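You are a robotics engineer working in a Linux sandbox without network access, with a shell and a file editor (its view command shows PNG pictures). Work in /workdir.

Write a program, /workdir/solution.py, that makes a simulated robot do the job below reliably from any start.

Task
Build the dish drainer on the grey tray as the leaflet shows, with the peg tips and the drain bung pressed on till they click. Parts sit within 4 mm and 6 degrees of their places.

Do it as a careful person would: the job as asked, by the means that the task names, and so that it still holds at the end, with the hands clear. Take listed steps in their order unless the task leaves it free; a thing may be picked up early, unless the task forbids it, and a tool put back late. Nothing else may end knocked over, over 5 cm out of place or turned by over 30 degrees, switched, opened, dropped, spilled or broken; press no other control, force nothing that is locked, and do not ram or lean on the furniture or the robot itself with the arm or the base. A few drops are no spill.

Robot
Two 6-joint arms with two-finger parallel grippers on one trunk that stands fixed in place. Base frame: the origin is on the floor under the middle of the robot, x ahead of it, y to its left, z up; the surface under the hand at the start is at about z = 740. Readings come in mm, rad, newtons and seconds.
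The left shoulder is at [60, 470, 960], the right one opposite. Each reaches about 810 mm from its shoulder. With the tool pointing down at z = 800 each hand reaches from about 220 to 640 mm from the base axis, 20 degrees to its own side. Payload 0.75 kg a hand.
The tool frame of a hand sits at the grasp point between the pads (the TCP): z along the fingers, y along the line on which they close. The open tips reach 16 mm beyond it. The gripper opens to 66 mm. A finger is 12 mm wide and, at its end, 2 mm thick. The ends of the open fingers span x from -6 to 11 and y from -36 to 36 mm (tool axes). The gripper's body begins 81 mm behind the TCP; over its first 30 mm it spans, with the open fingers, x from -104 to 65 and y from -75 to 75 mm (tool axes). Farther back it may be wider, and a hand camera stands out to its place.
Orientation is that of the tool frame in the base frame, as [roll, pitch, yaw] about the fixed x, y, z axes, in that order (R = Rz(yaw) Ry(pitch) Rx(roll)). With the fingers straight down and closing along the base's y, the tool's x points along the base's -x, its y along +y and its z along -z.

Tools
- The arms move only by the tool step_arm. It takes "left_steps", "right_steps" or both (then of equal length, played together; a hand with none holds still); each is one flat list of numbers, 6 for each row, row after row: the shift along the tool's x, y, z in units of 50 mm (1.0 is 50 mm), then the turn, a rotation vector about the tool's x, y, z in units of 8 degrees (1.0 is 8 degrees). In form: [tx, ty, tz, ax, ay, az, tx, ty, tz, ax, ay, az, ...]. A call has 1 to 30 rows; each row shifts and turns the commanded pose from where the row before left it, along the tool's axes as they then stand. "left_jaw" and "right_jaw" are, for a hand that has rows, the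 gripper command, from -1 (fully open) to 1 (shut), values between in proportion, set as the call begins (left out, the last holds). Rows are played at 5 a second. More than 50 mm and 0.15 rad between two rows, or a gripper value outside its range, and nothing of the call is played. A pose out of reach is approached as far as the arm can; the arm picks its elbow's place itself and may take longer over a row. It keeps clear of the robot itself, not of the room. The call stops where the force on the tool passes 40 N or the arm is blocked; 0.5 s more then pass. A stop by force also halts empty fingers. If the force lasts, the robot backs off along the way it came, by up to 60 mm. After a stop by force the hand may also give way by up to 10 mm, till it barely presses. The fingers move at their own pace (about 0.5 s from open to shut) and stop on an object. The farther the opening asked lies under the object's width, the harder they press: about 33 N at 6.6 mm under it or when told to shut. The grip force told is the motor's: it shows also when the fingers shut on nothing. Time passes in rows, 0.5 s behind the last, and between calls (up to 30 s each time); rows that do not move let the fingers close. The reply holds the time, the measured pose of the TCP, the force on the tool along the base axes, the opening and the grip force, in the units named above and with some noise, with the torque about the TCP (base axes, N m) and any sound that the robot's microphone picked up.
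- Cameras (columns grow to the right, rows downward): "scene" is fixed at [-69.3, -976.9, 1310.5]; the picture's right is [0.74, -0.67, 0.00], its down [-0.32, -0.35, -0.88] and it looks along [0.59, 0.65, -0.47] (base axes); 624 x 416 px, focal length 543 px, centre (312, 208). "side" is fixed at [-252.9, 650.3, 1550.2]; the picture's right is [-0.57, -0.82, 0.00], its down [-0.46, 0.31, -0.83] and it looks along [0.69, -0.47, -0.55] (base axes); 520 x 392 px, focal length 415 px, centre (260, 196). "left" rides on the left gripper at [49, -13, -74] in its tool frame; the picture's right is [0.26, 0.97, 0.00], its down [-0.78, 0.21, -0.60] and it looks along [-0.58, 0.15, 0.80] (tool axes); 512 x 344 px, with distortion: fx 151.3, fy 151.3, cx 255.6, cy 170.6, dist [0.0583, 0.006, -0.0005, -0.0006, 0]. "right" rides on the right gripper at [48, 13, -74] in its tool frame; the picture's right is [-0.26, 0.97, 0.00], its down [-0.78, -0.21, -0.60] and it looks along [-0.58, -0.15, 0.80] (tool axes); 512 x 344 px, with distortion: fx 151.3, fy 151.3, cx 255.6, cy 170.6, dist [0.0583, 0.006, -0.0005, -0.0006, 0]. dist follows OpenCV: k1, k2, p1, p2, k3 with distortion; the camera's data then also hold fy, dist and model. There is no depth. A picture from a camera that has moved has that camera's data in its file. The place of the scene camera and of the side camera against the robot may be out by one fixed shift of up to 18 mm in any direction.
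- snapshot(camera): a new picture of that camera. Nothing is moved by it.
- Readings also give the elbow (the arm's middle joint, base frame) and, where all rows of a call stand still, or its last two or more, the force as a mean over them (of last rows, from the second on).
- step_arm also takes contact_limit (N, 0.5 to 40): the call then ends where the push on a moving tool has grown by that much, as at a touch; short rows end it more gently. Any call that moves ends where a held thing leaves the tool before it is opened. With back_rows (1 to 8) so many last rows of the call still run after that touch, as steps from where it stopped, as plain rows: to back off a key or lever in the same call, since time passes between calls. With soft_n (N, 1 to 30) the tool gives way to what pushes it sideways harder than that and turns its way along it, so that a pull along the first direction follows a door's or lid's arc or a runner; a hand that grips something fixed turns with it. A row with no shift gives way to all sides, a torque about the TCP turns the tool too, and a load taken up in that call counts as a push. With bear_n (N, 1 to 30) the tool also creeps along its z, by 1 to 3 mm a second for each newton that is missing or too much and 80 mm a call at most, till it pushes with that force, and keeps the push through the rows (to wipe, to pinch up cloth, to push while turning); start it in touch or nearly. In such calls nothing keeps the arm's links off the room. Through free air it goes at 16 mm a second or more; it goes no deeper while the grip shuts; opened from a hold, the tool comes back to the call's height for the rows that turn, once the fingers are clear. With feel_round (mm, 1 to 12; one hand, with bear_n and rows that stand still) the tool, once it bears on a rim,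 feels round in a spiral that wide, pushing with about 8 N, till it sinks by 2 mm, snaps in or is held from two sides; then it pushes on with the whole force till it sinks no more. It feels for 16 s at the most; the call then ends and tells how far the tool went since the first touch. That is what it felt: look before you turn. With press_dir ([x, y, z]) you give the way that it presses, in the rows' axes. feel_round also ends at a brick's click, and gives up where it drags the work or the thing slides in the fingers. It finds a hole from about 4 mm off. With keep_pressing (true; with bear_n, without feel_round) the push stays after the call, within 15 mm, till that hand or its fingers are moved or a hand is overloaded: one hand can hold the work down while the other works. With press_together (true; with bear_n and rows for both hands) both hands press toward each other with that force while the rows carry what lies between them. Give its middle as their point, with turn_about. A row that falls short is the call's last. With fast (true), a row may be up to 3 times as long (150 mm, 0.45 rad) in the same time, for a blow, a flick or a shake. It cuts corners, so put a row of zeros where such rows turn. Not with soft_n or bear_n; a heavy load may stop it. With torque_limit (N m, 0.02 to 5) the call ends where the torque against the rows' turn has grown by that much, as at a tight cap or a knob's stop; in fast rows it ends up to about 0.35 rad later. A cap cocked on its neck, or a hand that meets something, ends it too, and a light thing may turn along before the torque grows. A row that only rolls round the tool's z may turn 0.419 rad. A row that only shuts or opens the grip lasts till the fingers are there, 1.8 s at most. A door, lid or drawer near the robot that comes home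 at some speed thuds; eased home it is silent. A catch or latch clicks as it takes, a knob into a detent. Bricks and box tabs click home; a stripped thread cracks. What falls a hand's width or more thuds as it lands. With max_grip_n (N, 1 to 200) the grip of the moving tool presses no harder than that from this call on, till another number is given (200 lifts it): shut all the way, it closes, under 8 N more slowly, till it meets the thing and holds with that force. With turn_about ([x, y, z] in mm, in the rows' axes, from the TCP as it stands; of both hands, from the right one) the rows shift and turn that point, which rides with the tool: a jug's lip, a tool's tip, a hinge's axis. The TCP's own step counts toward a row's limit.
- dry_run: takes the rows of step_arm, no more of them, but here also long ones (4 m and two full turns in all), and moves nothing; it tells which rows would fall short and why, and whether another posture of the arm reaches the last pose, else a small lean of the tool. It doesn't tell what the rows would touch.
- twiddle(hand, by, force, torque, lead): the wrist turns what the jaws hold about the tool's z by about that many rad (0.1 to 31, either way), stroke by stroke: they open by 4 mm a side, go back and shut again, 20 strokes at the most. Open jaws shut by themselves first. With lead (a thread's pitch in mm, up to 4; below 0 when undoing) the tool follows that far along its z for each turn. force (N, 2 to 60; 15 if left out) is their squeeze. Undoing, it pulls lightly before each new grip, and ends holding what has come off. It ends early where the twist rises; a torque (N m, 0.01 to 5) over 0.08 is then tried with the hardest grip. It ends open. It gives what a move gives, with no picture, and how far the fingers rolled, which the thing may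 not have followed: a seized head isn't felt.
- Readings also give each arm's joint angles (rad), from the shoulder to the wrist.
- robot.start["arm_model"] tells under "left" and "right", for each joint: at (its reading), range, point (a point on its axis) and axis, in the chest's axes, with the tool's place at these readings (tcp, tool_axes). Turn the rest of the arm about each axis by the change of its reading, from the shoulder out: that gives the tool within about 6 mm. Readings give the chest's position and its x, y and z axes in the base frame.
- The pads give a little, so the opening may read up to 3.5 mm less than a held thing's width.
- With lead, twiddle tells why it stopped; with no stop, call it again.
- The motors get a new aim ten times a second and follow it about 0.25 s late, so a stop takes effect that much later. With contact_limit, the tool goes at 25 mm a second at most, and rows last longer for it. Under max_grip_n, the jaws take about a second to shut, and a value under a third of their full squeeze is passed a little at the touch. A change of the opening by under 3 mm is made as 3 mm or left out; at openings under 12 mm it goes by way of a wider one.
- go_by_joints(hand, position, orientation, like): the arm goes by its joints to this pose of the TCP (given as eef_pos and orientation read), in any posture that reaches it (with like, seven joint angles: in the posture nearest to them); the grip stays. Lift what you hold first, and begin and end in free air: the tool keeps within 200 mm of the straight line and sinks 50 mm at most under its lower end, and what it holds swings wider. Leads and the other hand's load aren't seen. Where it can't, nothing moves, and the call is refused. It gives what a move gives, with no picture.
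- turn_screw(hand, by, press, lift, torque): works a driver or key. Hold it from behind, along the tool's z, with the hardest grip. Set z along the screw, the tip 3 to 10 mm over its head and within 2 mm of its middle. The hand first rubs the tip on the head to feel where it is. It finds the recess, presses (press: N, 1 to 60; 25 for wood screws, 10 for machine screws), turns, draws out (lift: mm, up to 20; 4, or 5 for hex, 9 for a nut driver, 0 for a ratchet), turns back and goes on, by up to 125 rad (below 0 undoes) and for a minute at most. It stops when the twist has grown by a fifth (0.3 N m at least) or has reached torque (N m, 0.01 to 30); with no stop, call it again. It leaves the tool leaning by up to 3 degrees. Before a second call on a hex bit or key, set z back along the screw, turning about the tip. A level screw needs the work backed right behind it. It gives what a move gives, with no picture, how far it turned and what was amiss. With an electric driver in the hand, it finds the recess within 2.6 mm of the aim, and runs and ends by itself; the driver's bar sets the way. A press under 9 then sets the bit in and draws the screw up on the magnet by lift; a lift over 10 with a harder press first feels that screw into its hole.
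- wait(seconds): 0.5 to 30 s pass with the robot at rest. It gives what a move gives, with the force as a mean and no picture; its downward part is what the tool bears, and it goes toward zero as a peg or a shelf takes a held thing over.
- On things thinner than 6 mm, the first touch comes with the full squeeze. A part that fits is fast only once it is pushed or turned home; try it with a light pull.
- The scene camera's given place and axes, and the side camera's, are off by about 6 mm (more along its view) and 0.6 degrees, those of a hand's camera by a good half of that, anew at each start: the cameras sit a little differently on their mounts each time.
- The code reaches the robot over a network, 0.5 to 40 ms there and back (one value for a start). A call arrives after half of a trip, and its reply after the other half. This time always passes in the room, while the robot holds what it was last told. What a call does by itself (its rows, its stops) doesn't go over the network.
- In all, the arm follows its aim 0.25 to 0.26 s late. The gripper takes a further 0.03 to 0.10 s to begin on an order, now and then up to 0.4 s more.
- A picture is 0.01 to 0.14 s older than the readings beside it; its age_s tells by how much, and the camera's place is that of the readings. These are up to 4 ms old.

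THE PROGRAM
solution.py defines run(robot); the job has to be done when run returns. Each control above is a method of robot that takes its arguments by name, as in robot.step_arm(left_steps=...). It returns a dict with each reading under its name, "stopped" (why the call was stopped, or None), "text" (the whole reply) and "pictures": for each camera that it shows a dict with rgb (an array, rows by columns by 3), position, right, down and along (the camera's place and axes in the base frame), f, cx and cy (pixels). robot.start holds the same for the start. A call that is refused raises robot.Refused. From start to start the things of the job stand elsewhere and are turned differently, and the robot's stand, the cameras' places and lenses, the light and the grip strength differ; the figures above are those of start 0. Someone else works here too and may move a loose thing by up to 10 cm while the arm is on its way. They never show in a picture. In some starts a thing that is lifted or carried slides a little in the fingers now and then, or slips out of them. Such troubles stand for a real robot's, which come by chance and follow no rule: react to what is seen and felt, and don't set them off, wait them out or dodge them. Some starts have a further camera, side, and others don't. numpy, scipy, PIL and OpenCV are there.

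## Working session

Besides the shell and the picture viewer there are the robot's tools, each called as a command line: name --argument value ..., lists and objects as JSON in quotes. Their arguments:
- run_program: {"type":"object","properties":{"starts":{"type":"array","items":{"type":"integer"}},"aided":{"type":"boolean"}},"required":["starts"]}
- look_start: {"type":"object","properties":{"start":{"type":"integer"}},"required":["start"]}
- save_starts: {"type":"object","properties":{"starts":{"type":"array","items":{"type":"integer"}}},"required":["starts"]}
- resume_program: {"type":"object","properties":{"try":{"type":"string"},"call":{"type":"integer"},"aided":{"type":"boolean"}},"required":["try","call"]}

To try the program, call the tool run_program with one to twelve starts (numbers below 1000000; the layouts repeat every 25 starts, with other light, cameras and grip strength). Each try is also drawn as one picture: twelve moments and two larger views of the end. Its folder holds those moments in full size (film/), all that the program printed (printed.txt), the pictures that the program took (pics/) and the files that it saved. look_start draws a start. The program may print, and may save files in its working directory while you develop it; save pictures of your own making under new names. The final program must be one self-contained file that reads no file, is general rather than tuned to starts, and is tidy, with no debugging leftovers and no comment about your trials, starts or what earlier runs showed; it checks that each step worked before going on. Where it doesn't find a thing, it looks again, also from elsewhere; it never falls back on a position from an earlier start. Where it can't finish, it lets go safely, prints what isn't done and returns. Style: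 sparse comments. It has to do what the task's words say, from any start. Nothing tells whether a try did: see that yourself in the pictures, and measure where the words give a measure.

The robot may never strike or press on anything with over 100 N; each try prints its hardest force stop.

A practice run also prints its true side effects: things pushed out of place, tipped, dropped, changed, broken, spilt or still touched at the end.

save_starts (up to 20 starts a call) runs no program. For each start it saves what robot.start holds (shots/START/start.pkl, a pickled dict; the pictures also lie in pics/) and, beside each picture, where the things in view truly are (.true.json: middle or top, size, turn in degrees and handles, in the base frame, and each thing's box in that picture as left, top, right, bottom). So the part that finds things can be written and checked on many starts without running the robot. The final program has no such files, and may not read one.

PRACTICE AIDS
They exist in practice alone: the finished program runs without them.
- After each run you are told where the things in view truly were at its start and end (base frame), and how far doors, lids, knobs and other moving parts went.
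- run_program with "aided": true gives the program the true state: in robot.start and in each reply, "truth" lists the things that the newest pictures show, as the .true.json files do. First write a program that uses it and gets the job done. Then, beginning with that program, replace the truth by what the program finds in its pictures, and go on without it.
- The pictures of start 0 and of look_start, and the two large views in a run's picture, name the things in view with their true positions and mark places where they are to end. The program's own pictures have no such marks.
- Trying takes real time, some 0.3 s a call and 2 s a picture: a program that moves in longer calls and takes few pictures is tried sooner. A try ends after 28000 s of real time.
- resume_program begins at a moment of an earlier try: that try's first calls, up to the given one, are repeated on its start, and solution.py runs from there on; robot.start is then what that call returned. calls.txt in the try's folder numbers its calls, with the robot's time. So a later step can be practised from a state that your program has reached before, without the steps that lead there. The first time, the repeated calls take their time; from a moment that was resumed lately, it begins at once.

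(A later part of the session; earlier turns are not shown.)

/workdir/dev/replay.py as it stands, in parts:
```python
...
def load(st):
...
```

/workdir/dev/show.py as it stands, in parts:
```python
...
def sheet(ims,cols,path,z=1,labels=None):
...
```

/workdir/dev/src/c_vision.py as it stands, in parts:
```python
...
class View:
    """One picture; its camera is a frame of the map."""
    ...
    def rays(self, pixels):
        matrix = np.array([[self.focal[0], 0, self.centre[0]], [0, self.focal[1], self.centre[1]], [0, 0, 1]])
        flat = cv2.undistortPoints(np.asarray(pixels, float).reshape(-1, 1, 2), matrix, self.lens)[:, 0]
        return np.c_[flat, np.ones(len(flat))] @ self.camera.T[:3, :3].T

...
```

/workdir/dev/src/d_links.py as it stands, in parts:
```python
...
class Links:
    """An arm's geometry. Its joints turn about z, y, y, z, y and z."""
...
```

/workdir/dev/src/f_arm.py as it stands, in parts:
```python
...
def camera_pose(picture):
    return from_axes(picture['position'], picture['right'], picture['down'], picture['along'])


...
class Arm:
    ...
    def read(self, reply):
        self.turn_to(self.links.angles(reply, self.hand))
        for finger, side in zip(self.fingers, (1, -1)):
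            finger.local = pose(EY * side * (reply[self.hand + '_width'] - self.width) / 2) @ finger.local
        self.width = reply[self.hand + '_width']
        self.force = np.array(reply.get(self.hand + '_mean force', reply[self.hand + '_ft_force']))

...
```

```bash
cd /workdir && cat dev/lib.py dev/replay.py dev/f3.py dev/exp/survey1.py dev/build.py dev/show.py; cat dev/ba.py; ls dev/v | head -50
```

```text
import glob,os,sys,pickle,time
os.environ.setdefault('OMP_NUM_THREADS','1'); os.environ.setdefault('OPENBLAS_NUM_THREADS','1')
sys.path.insert(0,'/workdir/dev')
for _f in sorted(glob.glob('/workdir/dev/src/*.py')): exec(compile(open(_f).read(),_f,'exec'))
from show import sheet
np.set_printoptions(precision=2,suppress=True,linewidth=170)
def overlay(chart,view,z=2,things=None,crop=None):
    im=cv2.resize(view.rgb,None,fx=z,fy=z,interpolation=cv2.INTER_CUBIC)
    for t,m in chart.visible(view,things or chart.things).items():
        _,u,n,w,_=view.trace(m,inv(view.camera.T)@t.T)
        for p in u[w>0]: cv2.circle(im,tuple(int(k) for k in np.rint(((p+.5)*z-.5)*8)),5+z,(255,0,255),-1,cv2.LINE_AA,3)
    return im if crop is None else im[crop[1]*z:crop[3]*z,crop[0]*z:crop[2]*z]
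import sys; sys.path.insert(0,'/workdir/dev')
from lib import *
import json
STARTS=[0,1,7,10,12,13,16,17,18,19,21,24]
def load(st):
    s,log=pickle.load(open(f'/workdir/runs/006_start{st}/log.pkl','rb'))
    class R:
        start=s; pic=None
        def snapshot(self,camera): return s if self.pic is None else {'pictures':{camera:self.pic}}
    r=R(); w=World(r); views=[]
    for l in log:
        if l[0]=='pic':
            arm=getattr(w,l[1]); arm.read(l[3]); r.pic=l[2]; v=arm.snapshot(); v.arm,v.reading=arm,arm.reading; views.append(v)
    truth=[]
    for tr in [s['truth']]+[l[4] for l in log if l[0]=='pic' and l[4]]:
        for t in tr:
            if not any(t['name']==u['name'] and norm(np.subtract(t['centre'],u['centre']))<3 for u in truth): truth.append(t)
    return w,views,truth
from replay import *
import lib
NAME={'drainer tray':'tray','plate hoop':'hoop','glass peg':'peg','cutlery cup':'cup','lift out strainer':'strainer','peg tip':'tip'}
def survey(st,show=True):
    w,views,truth=load(st); t0=time.time(); w.robot.pic=None; w.find_bench(); out=[]
    V={a:[v for v in views if v.arm is a] for a in w.arms}
    for a in w.arms: w.find_mount(a,V[a]); out.append(f'F{mean_match(a.fingers):.2f}')
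    fr=sum([w.calibrate(a,V[a],[w.bench]) for a in w.arms[::-1]],[]); c=w.bench.T[:2,3]; t1=time.time()
    w.tray=Thing(w,'tray',None,pose(),[1]*6); m=w.find(w.tray,Mosaic(fr,c+SEARCH_LOW,c+SEARCH_HIGH,4)); out.append(f'tray {m:.2f}'); w.tray.loosen([2,2,0,0,0,.01]); t2=time.time()
    for kind,slots in (('hoop',HOOP_SLOTS),('peg',PEG_SLOTS)):
        for T in slots: Thing(w,kind,w.bench,T,[.5,.5,.2,.01,.01,.005])
    fr=sum([w.calibrate(a,V[a],[t for t in w.things if t.margin<0]) for a in w.arms[::-1]],[]); t3=time.time()
    mo=Mosaic(fr,c+SEARCH_LOW,c+SEARCH_HIGH); out.append(len(fr))
    for kind,n in LOOSE.items():
        for i in range(n):
            t=Thing(w,kind,None,pose(),[1]*6); k=len(LOG); m=w.find(t,mo); tr=[norm(middle(t)-u['centre']) for u in truth if NAME.get(u['name'],u['name'])==kind]
            L=LOG[k:]; good=[l for l in L if norm(carry(l[2],t.shape.middle)-middle(t))<12]; bad=[l for l in L if not any(l is g for g in good)]
            out.append(f'|{kind[:5]} {m:.2f}/{max([l[4] for l in bad],default=0):.2f} s{max([l[1] for l in good],default=0):.2f} e{min(tr,default=-1):.0f} t{np.degrees(np.arccos(t.T[2,2].clip(-1,1))):.0f}')
    print(st,*out,np.diff([t0,t1,t2,t3,time.time()]).round(0),flush=True)
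    return w,views,truth,fr
if __name__=='__main__':
  for st in map(int,sys.argv[1:]):
    w,views,truth,fr=survey(st)
    sheet([overlay(w,v,1,[t for t in w.things if t.margin<0]) for v in fr],4,f'dev/v/s{st}.png')
import pickle
SURVEY={'right':[((380,-230,990),0,0,0),((470,-200,960),15,15,0),((470,-60,970),70,25,60),((340,-130,930),30,0,0),((420,-330,900),-80,10,-60),((340,-520,930),-30,0,0),((510,-560,930),20,15,0),((330,-620,900),0,15,-90)],
 'left':[((380,130,1000),0,0,0),((460,130,980),-30,25,-30),((330,50,960),-70,10,-70),((400,220,960),50,20,-20),((320,200,930),0,0,0)]}
def run(robot):
    w=World(robot); log=[]
    def go(arm,T):
        q=arm.links.solve(T); r=arm.follow(arm.swing(arm.q,q),OPEN); print(np.r_[offset(T,arm.T)[0],offset(T,arm.T)[1]*1e3].round(1),r['stopped']) if 0 else None
        log.append(('go',arm.hand,T,arm.T)); return r
    for arm,s in ((w.left,1),(w.right,-1)):
        arm.anchor(); go(arm,hand_pose((300,480*s,1080)))
    for arm,s in ((w.right,-1),(w.left,1)):
        for a in SURVEY[arm.hand]:
            r=go(arm,hand_pose(*a)); s_=robot.snapshot(camera=arm.hand); log.append(('pic',arm.hand,s_['pictures'][arm.hand],r,s_.get('truth')))
        go(arm,hand_pose((300,480*s,1080)))
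    pickle.dump((robot.start,log),open('log.pkl','wb'))
import glob,sys
parts=[open(f).read().strip('\n') for f in sorted(glob.glob('/workdir/dev/src/*.py'))]
extra=[open(f).read().strip('\n') for f in sys.argv[1:]]
open('/workdir/solution.py','w').write('\n\n\n'.join(parts+extra)+'\n')
import cv2, numpy as np
def sheet(ims,cols,path,z=1,labels=None):
    out=[]
    for i,im in enumerate(ims):
        im=np.ascontiguousarray(im)
        if z!=1: im=cv2.resize(im,None,fx=z,fy=z,interpolation=cv2.INTER_CUBIC if z>1 else cv2.INTER_AREA)
        else: im=im.copy()
        cv2.putText(im,str(labels[i] if labels else i),(4,14),0,0.45,(255,255,0),1,cv2.LINE_AA)
        out.append(im)
    while len(out)%cols: out.append(np.zeros_like(out[0]))
    cv2.imwrite(path,np.vstack([np.hstack(out[r:r+cols]) for r in range(0,len(out),cols)])[:,:,::-1])
import sys; sys.path.insert(0,'/workdir/dev')
import lib; from lib import *
import core0
G,V=pickle.load(open('dev/views2.pkl','rb'))
NAME={'drainer tray':'tray','plate hoop':'hoop','glass peg':'peg','cutlery cup':'cup','lift out strainer':'strainer','peg tip':'tip','holder':'bench'}
MOUNT={h:from_axes((48.6,12.8*s,-73.5),(-.2558*s,.9667,0),(-.7758,-.2054*s,-.5966),(-.5768,-.1526*s,.8025)) for h,s in (('right',1),('left',-1))}
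def setup():
  C=[]
  for st in (0,3,5):
    start,log=pickle.load(open(f'runs/004_start{st}/log.pkl','rb'))
    for h,sub in (('right',log[:30]),('left',log[30:42])):
        vs=[v for v in V if v.st==st and v.h==h]; mount=MOUNT[h]
        for i,l in enumerate(sub):
            old=vs[min(i,len(vs)-1)]; c=Chart(); Tc=old.T@inv(old.T0)@core0.View(l[2]).T0
            cam=Frame(c,None,Tc,[10]*3+[.03]*3); c.owners.append(cam); tool=Frame(c,cam,inv(mount),[3]*3+[.006]*3); c.owners.append(tool)
            for n,T in old.scene:
                if n=='mat': continue
                k=NAME.get(n,n); exact=k in('tray','bench') or abs(T[0,3]-470)<.1 and 'rail' in k
                if k=='hoop': T=T@pose(turn=EZ*np.pi/2)
                Thing(c,k,None,T,[.01]*3+[1e-5]*3 if exact else [.5,.5,.1,.005,.005,.01] if k in('hoop','peg') else [.5,.5,.1,1e-4,1e-4,.006])
            F=[Thing(c,'finger'+'+-'[g<0],tool,pose((0,g*l[3][h+'_width']/2,0)),[.01,.1,.01]+[1e-5]*3) for g in (1,-1)]
            for f in F: f.margin=1.5
            v=View(l[2],cam); c.v=v; c.cov0=c.cov.copy(); c.tool=tool; c.st,c.h,c.r,c.i=st,h,l[3],i
            if i==0: c.search(v,F)
            m=c.fit(v,F,keep=False,spreads=(4,3,2,1.5,1,1))
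            if i==0: mount=inv(tool.local)
            c.fit(v,keep=False,spreads=(4,3,2.5,2,1.5,1,1)); C.append(c)
  return C
def rebuild(C):
    S=lib.make_shapes()
    for c in C:
        for t in c.things: t.shape=S[t.kind]
    return S
def step(C,keys,sg):
    S=rebuild(C); alt=[]
    for k in keys:
        setattr(D,k,getattr(D,k)+.05); S2=lib.make_shapes(); setattr(D,k,getattr(D,k)-.05)
        alt.append({n:S2[n].marks for n in S if S2[n].marks.shape==S[n].marks.shape and not np.array_equal(S2[n].marks,S[n].marks)})
    H=np.eye(len(keys))*.5; b=np.zeros(len(keys))
    for c in C:
        v=c.v; n=len(c.cov); rows=[]
        for t in c.things:
            if not hasattr(t.shape,'tagged'): t.shape.tagged=np.c_[t.shape.marks,np.arange(len(t.shape.marks))]; t.shape.marks=t.shape.tagged
        for t,m in c.visible(v,c.things).items():
            if len(m)<6: continue
            rel=inv(v.camera.T)@t.T; seen,u,nr,w,tint=v.trace(m,rel); gap,q=v.nearest_edges(u,nr,tint,np.full(len(u),sg)); idx=m[:,16].astype(int)
            push=np.stack([dot(v.project(seen+e*.05)-u,nr)/.05 for e in np.eye(3)],1); Jx=np.hstack([push,np.cross(seen,push)])@c.relative_twists(v,t)
            Jg=np.stack([dot(v.trace(a[t.kind][idx],rel)[1]-u,nr)/.05 if t.kind in a else np.zeros(len(u)) for a in alt],1)
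            rows.append(np.c_[Jx,Jg,gap]*np.sqrt(w*q/(1+(gap/(.7*sg))**2)**2)[:,None])
        R=np.vstack(rows); N=R.T@R; A=inv(N[:n,:n]+inv(c.cov0)); N=N[n:,n:]-N[n:,:n]@A@N[:n,n:]; H+=N[:-1,:-1]; b+=N[:-1,-1]
    x=np.linalg.solve(H,b)
    for k,d in zip(keys,x): setattr(D,k,round(float(getattr(D,k)+1.3*d),2))
    rebuild(C)
if __name__=='__main__':
    t0=time.time(); C=setup(); print(time.time()-t0)
    keys=[k for k in vars(D) if k[0]!='_' and not k.startswith('bung') and k not in('faz','fax','pin_z','peg_top','rim_x','rim_y')]
    for sg in (2,2,1.5,1.5,1.2,1.2):
        step(C,keys,sg)
        for c in C: c.fit(c.v,keep=False,spreads=(1.5,1.2,1))
    print({k:getattr(D,k) for k in keys})
    for k in SHAPES: 
        m=[t.match for c in C for t in c.things if t.kind==k and t.shown>15]
        if m: print(k,len(m),np.percentile(m,[5,25,50,95]))
    pickle.dump([(c.st,c.h,c.r,c.v.camera.T,inv(c.tool.local),np.mean([t.match for t in c.things if t.shown>15])) for c in C],open('dev/fitted.pkl','wb'))
    sheet([overlay(C[i],C[i].v,2,crop=(60,0,480,260)) for i in (10,42+9,31,84+27)],2,'dev/v/a.png')
a.png
b.png
m0.png
m1.png
m2.png
s0.png
s1.png
s10.png
s12.png
s13.png
s16.png
s17.png
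s18.png
s19.png
s21.png
s24.png
s7.png
```

View /workdir/start0/pics/000_scene.png

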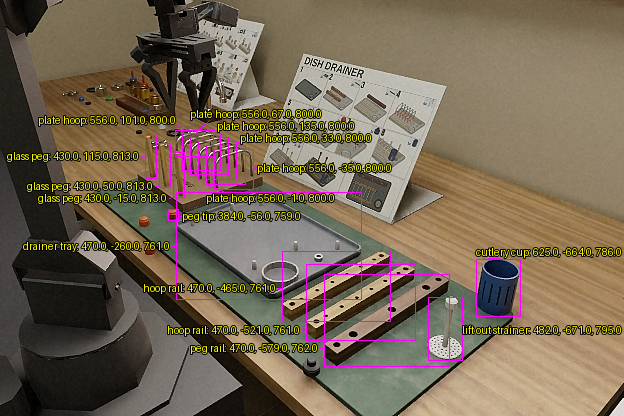

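View /workdir/dev/v/s1.png

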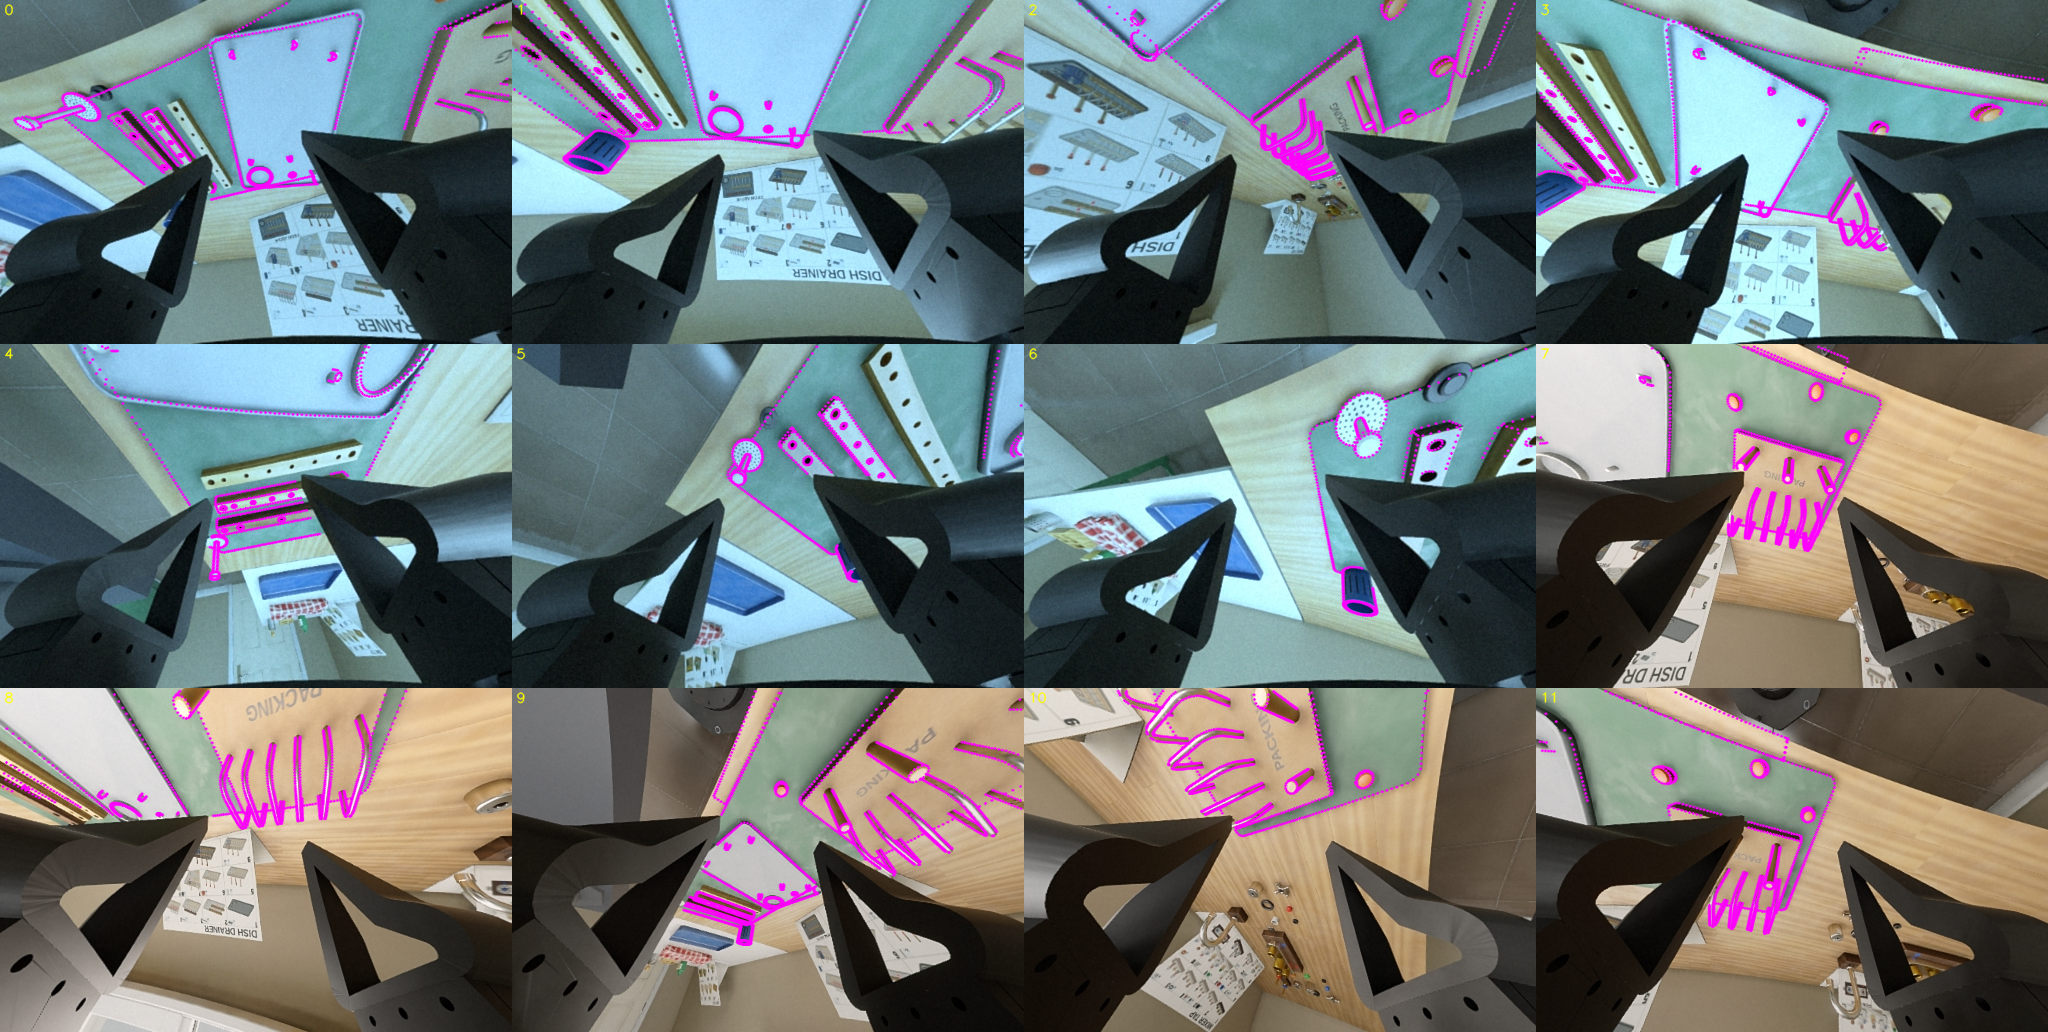

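```bash
cd /workdir && python - <<'E'
import json,glob,numpy as np
print(open('shots/0/pics/'+sorted(__import__('os').listdir('shots/0/pics'))[0]).read()[:100] if 0 else '')
import pickle
for st in range(25):
    T={}
    for f in glob.glob(f'shots/{st}/pics/*.true.json'):
        d=json.load(open(f))
        d=d if isinstance(d,list) else d.get('things',d)
        for t in d:
            T[(t['name'],tuple(np.round(t['centre'])))]=t
    if st==0: print(list(T.values())[0])
    out=[]
    for n,s in (('drainer tray','T'),('hoop rail','H'),('peg rail','P'),('cutlery cup','C'),('lift out strainer','S'),('peg tip','t')):
        for k,t in T.items():
            if k[0]==n: out.append(f"{s}({k[1][0]:.0f},{k[1][1]:.0f}"+(f",{t.get('turn',t.get('yaw'))}" if s in 'THP' else '')+')')
    h=np.mean([k[1] for k in T if k[0]=='plate hoop'],0)
    print(st,f'B({h[0]:.0f},{h[1]:.0f})',*out)
E
```

```text
{'name': 'drainer tray', 'centre': [470.0, -260.0, 761.0], 'size': [320.0, 220.0, 22.0], 'yaw': -90.0, 'tilt': 0, 'foot_top_z': [750.0, 772.0]}
0 B(556,50) T(470,-260,-90.0) H(470,-465,0.0) H(470,-521,0.0) P(470,-579,0.0) C(625,-664) S(482,-671) t(384,-56)
1 B(540,135) T(476,-207,-10.0) H(474,-383,2.0) H(476,-438,2.0) P(478,-496,2.0) C(642,-564) S(326,-565) t(345,232)
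2 B(556,52) T(462,-255,-92.0) H(456,-460,-2.0) H(415,-519,-4.0) P(452,-574,-2.0) C(566,-656) S(474,-654) t(313,44)
3 B(556,50) T(470,-260,-90.0) H(470,-465,0.0) H(470,-521,0.0) P(507,-582,-8.0) C(604,-665) S(369,-673) t(290,-125)
4 B(553,98) T(464,-211,-90.0) H(463,-416,0.0) H(462,-472,0.0) P(462,-530,0.0) C(617,-625) S(307,-351) t(315,198)
5 B(556,50) T(470,-260,-90.0) H(470,-465,0.0) H(470,-521,0.0) P(470,-579,0.0) C(451,-661) S(341,-671) t(340,89)
6 B(495,198) T(432,-70,-172.0) H(422,-319,1.0) H(424,-375,1.0) P(425,-433,1.0) C(527,-506) S(279,-495) t(267,228)
7 B(556,50) T(470,-260,-90.0) H(516,-471,176.0) H(470,-521,0.0) P(470,-579,0.0) C(656,-667) S(470,-655) t(347,-72)
8 B(556,150) T(470,-160,-90.0) H(470,-365,0.0) H(470,-421,0.0) P(470,-479,0.0) C(657,-553) S(470,-555) t(380,54)
9 B(544,100) T(463,-211,-89.0) H(466,-416,1.0) H(467,-472,1.0) P(468,-530,1.0) C(569,-605) S(498,-609) t(299,172)
10 B(562,44) T(477,-266,-90.0) H(276,-279,87.0) H(504,-535,177.0) P(478,-585,0.0) C(640,-666) S(410,-662) t(317,-72)
11 B(612,198) T(530,-156,179.0) H(546,-320,2.0) H(548,-376,2.0) P(550,-434,2.0) C(593,-523) S(399,-510) t(373,10)
12 B(503,43) T(417,-267,-90.0) H(417,-472,0.0) H(417,-528,0.0) P(417,-586,0.0) C(517,-662) S(269,-357) t(265,-69)
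13 B(556,150) T(440,-194,1.0) H(470,-365,0.0) H(281,-523,-90.0) P(470,-479,0.0) C(613,-545) S(470,-555) t(316,147)
14 B(536,47) T(454,-264,-89.0) H(457,-469,1.0) H(457,-525,1.0) P(458,-582,1.0) C(559,-657) S(459,-658) t(359,-36)
15 B(539,0) T(454,-310,-90.0) H(454,-515,0.0) H(454,-571,0.0) P(454,-629,0.0) C(588,-702) S(454,-705) t(350,-36)
16 B(503,46) T(437,-270,-87.0) H(410,-468,-1.0) H(410,-524,-1.0) P(409,-582,-1.0) C(588,-664) S(483,-654) t(277,-174)
17 B(565,50) T(474,-258,-91.0) H(471,-463,-1.0) H(471,-519,-1.0) P(454,-581,-176.0) C(655,-645) S(398,-662) t(275,-62)
18 B(556,50) T(437,-250,89.0) H(470,-465,0.0) H(470,-521,0.0) P(470,-579,0.0) C(601,-659) S(381,-640) t(293,89)
19 B(556,200) T(465,-61,3.0) H(470,-315,0.0) H(397,-249,180.0) P(470,-429,0.0) C(319,-498) S(502,-491) t(325,262)
20 B(556,50) T(477,-207,-173.0) H(428,-389,170.0) H(502,-506,176.0) P(470,-579,0.0) C(601,-674) S(433,-663) t(309,78)
21 B(563,151) T(474,-158,-91.0) H(471,-363,-1.0) H(294,-325,-90.0) P(470,-477,-1.0) C(653,-562) S(313,-564) t(328,170)
22 B(556,50) T(468,-230,-176.0) H(470,-465,0.0) H(470,-521,0.0) P(470,-579,0.0) C(586,-645) S(441,-671) t(310,0)
23 B(606,150) T(513,-181,90.0) H(520,-365,0.0) H(520,-421,0.0) P(520,-479,0.0) C(620,-555) S(419,-558) t(412,31)
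24 B(550,49) T(463,-260,-90.0) H(462,-465,0.0) H(277,-604,-89.0) P(462,-579,0.0) C(582,-670) S(370,-656) t(334,-12)
```

```bash
cd /workdir && python - <<'E'
import sys; sys.path.insert(0,'dev')
from replay import *
s=pickle.load(open('shots/0/start.pkl','rb'))
for h in ('left','right'):
    L=Links(s,h); print(L.low,L.high,L.upper,L.fore,L.palm,L.shoulder)
w,views,truth=load(0)
for t in truth: 
    if t['name'] not in ('plate hoop',) or t['centre'][1]<-30: print(t)
E
ls runs/003_start0 runs/003_start0/pics | head -30
```

```text
[-3.05 -1.82  0.03 -3.05 -1.83 -3.05] [3.05 1.22 3.11 3.05 2.2  3.05] [ 59.54  -0.   300.03] 300.00088333203286 199.73555016571288 [ 60. 470. 960.]
[-3.05 -1.82  0.03 -3.05 -1.83 -3.05] [3.05 1.22 3.11 3.05 2.2  3.05] [ 59.55  -0.   300.  ] 299.97289877587275 199.80765751091724 [  60. -470.  960.]
{'name': 'drainer tray', 'centre': [470.0, -260.0, 761.0], 'size': [320.0, 220.0, 22.0], 'yaw': -90.0, 'tilt': 0, 'foot_top_z': [750.0, 772.0]}
{'name': 'hoop rail', 'centre': [470.0, -465.0, 761.0], 'size': [230.0, 22.0, 22.0], 'yaw': 0.0, 'tilt': 0, 'foot_top_z': [750.0, 772.0]}
{'name': 'hoop rail', 'centre': [470.0, -521.0, 761.0], 'size': [230.0, 22.0, 22.0], 'yaw': 0.0, 'tilt': 0, 'foot_top_z': [750.0, 772.0]}
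{'name': 'peg rail', 'centre': [470.0, -579.0, 762.0], 'size': [260.0, 26.0, 24.0], 'yaw': 0.0, 'tilt': 0, 'foot_top_z': [750.0, 774.0]}
{'name': 'plate hoop', 'centre': [556.0, -35.0, 800.0], 'size': [6.0, 103.0, 91.0], 'yaw': -90.0, 'tilt': 0, 'foot_top_z': [754.0, 845.0]}
{'name': 'glass peg', 'centre': [430.0, 115.0, 813.0], 'size': [12.0, 12.0, 118.0], 'yaw': -90.0, 'tilt': 0, 'foot_top_z': [754.0, 872.0]}
{'name': 'glass peg', 'centre': [430.0, 50.0, 813.0], 'size': [12.0, 12.0, 118.0], 'yaw': -90.0, 'tilt': 0, 'foot_top_z': [754.0, 872.0]}
{'name': 'glass peg', 'centre': [430.0, -15.0, 813.0], 'size': [12.0, 12.0, 118.0], 'yaw': -90.0, 'tilt': 0, 'foot_top_z': [754.0, 872.0]}
{'name': 'cutlery cup', 'centre': [625.0, -664.0, 786.0], 'size': [56.0, 56.0, 72.0], 'yaw': 60.0, 'tilt': 0, 'foot_top_z': [750.0, 822.0]}
{'name': 'lift out strainer', 'centre': [482.0, -671.0, 795.0], 'size': [48.0, 48.0, 90.0], 'yaw': 29.0, 'tilt': 0, 'foot_top_z': [750.0, 840.0]}
{'name': 'peg tip', 'centre': [384.0, -56.0, 759.0], 'size': [20.0, 20.0, 18.0], 'yaw': -99.0, 'tilt': 0, 'foot_top_z': [750.0, 768.0]}
runs/003_start0:
calls.txt
film
film.png
log.pkl
pics
printed.txt
solution.py

runs/003_start0/pics:
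000_left.json
000_left.png
000_right.json
000_right.png
000_scene.json
000_scene.png
000_side.json
000_side.png
046_right.json
046_right.png
050_right.json
050_right.png
052_right.json
052_right.png
054_right.json
054_right.png
057_right.json
057_right.png
059_right.json
059_right.png
```

```bash
cd /workdir && python - <<'E'
import sys; sys.path.insert(0,'dev')
from lib import *
ims=[]
for st in (0,11,19,12):
    s=pickle.load(open(f'shots/{st}/start.pkl','rb'))
    ims.append(s['pictures']['scene']['rgb'])
sheet(ims,2,'dev/v/a.png',z=1.5)
E
```

```text
(no output)
```

View /workdir/dev/v/a.png

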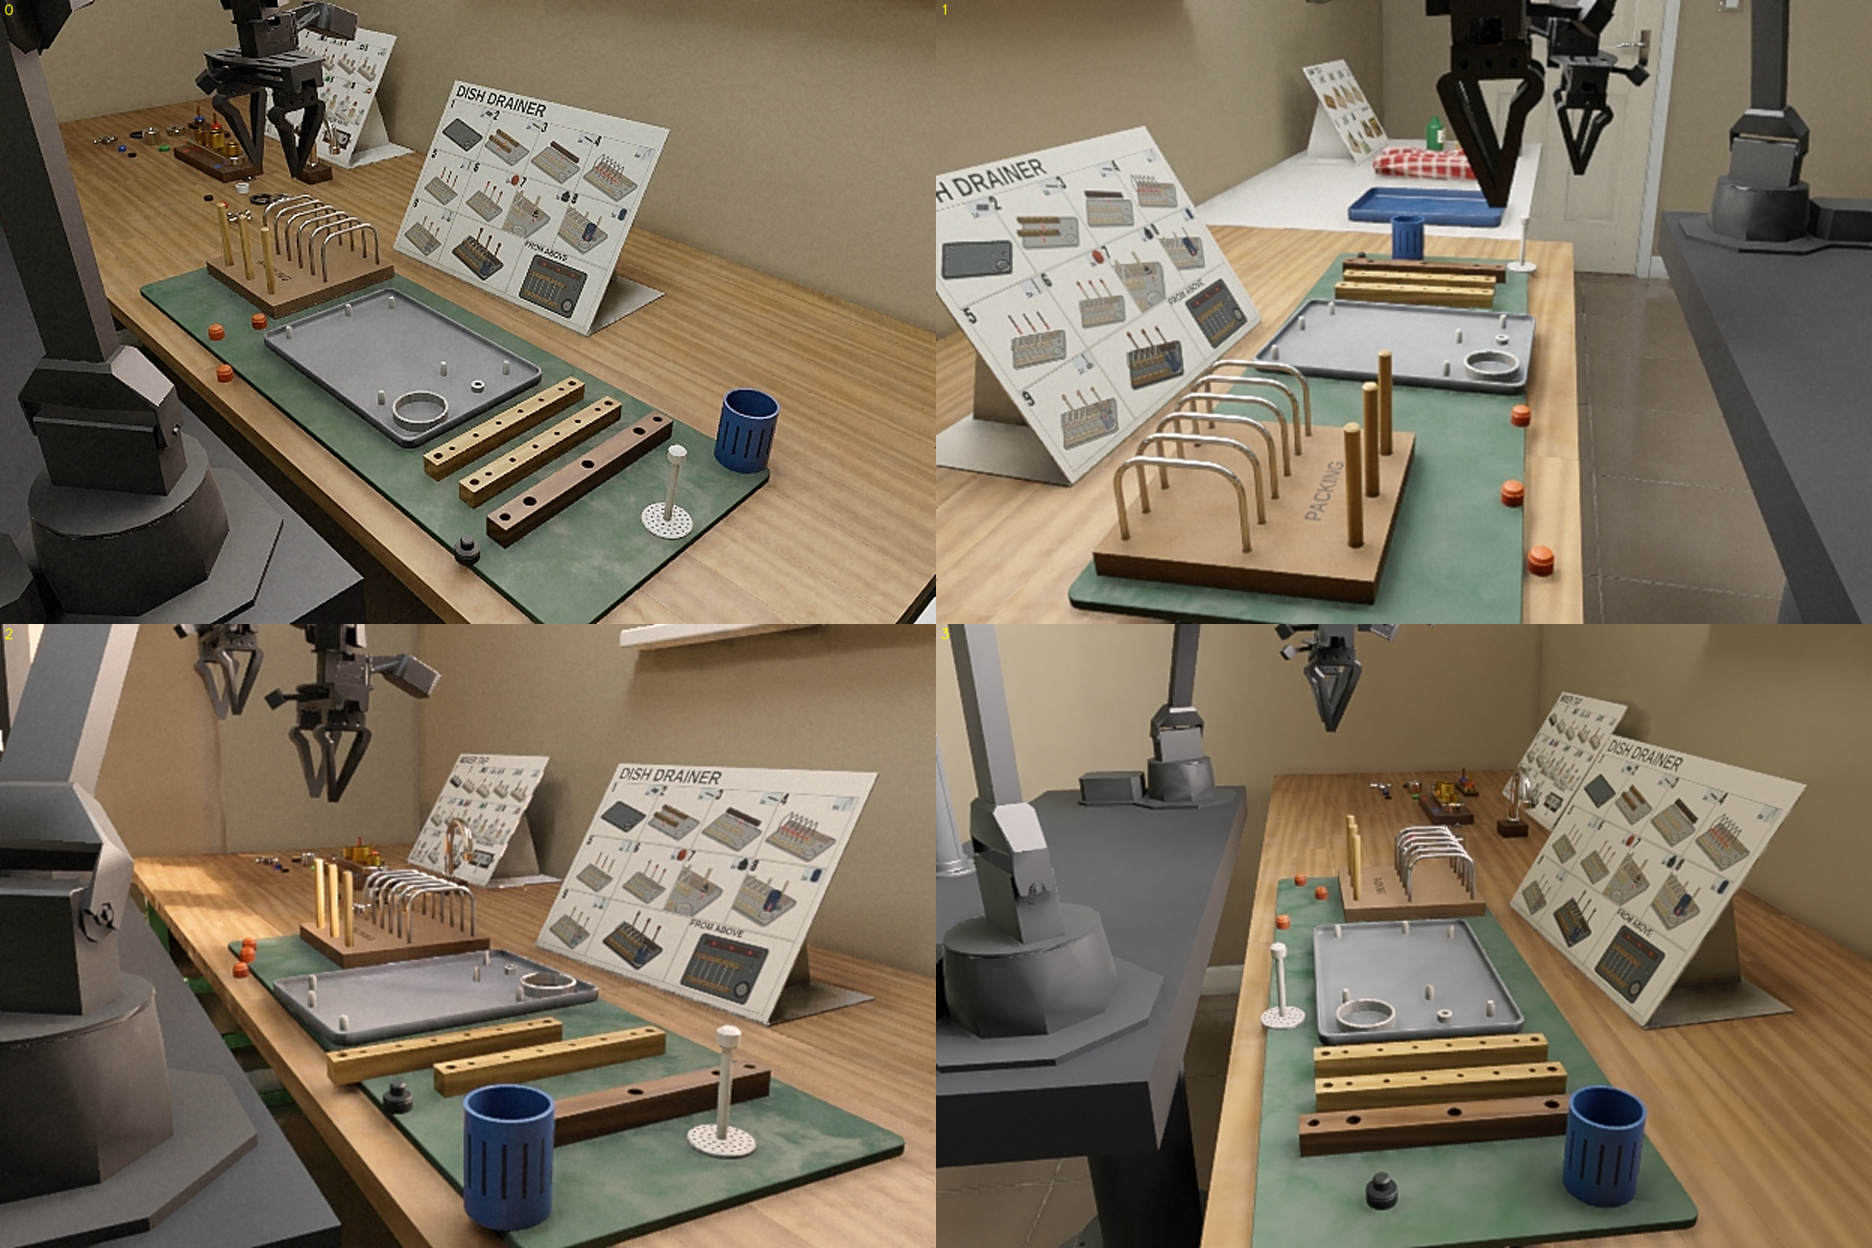

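```bash
cd /workdir && python - <<'E'
import sys; sys.path.insert(0,'dev')
from lib import *
def ray(st,px):
    s=pickle.load(open(f'shots/{st}/start.pkl','rb')); p=s['pictures']['scene']; v=View(p,SimpleNamespace(T=camera_pose(p)))
    return v.camera.T[:3,3],v.rays([np.array(px)/1.5])[0]
def at(st,px,k,val):
    o,r=ray(st,px); return o+r*(val-o[k])/r[k]
print('stand',at(12,(214,454),2,833),at(12,(311,166),2,833),at(11,(728,213),2,833),at(0,(364,577),2,833))
for st,b,bl,br,tl,tr in ((0,(556,50),(393,248),(587,335),(456,80),(670,128)),(19,(556,200),(537,322),(770,401),(617,139),(878,148)),(12,(503,43),(572,290),(710,404),(672,110),(870,159))):
    a,c=at(st,bl,2,741),at(st,br,2,741); print(st,a[:2]-b,c[:2]-b,at(st,tl,1,a[1])-np.r_[b,0],at(st,tr,1,c[1])-np.r_[b,0])
print(at(11,(137,485),2,741)-[612,198,0],at(11,(351,331),2,741)-[612,198,0])
E
```

```text
stand [ 173.12 -584.25  833.  ] [194.26 647.11 833.  ] [ 169.79 -624.23  833.  ] [ 178.31 -582.61  833.  ]
0 [150.09  26.72] [ 167.07 -399.51] [ 298.51   26.72 1007.1 ] [ 310.73 -399.51 1009.68]
19 [169.16 -35.82] [ 215.33 -459.25] [ 301.87  -35.82 1008.96] [ 342.5  -459.25 1010.38]
12 [128.94 -48.53] [ 180.85 -446.29] [ 269.95  -48.53 1022.34] [ 322.62 -446.29 1017.21]
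[164.75 -19.6  741.  ] [  92.09 -413.23  741.  ]
```

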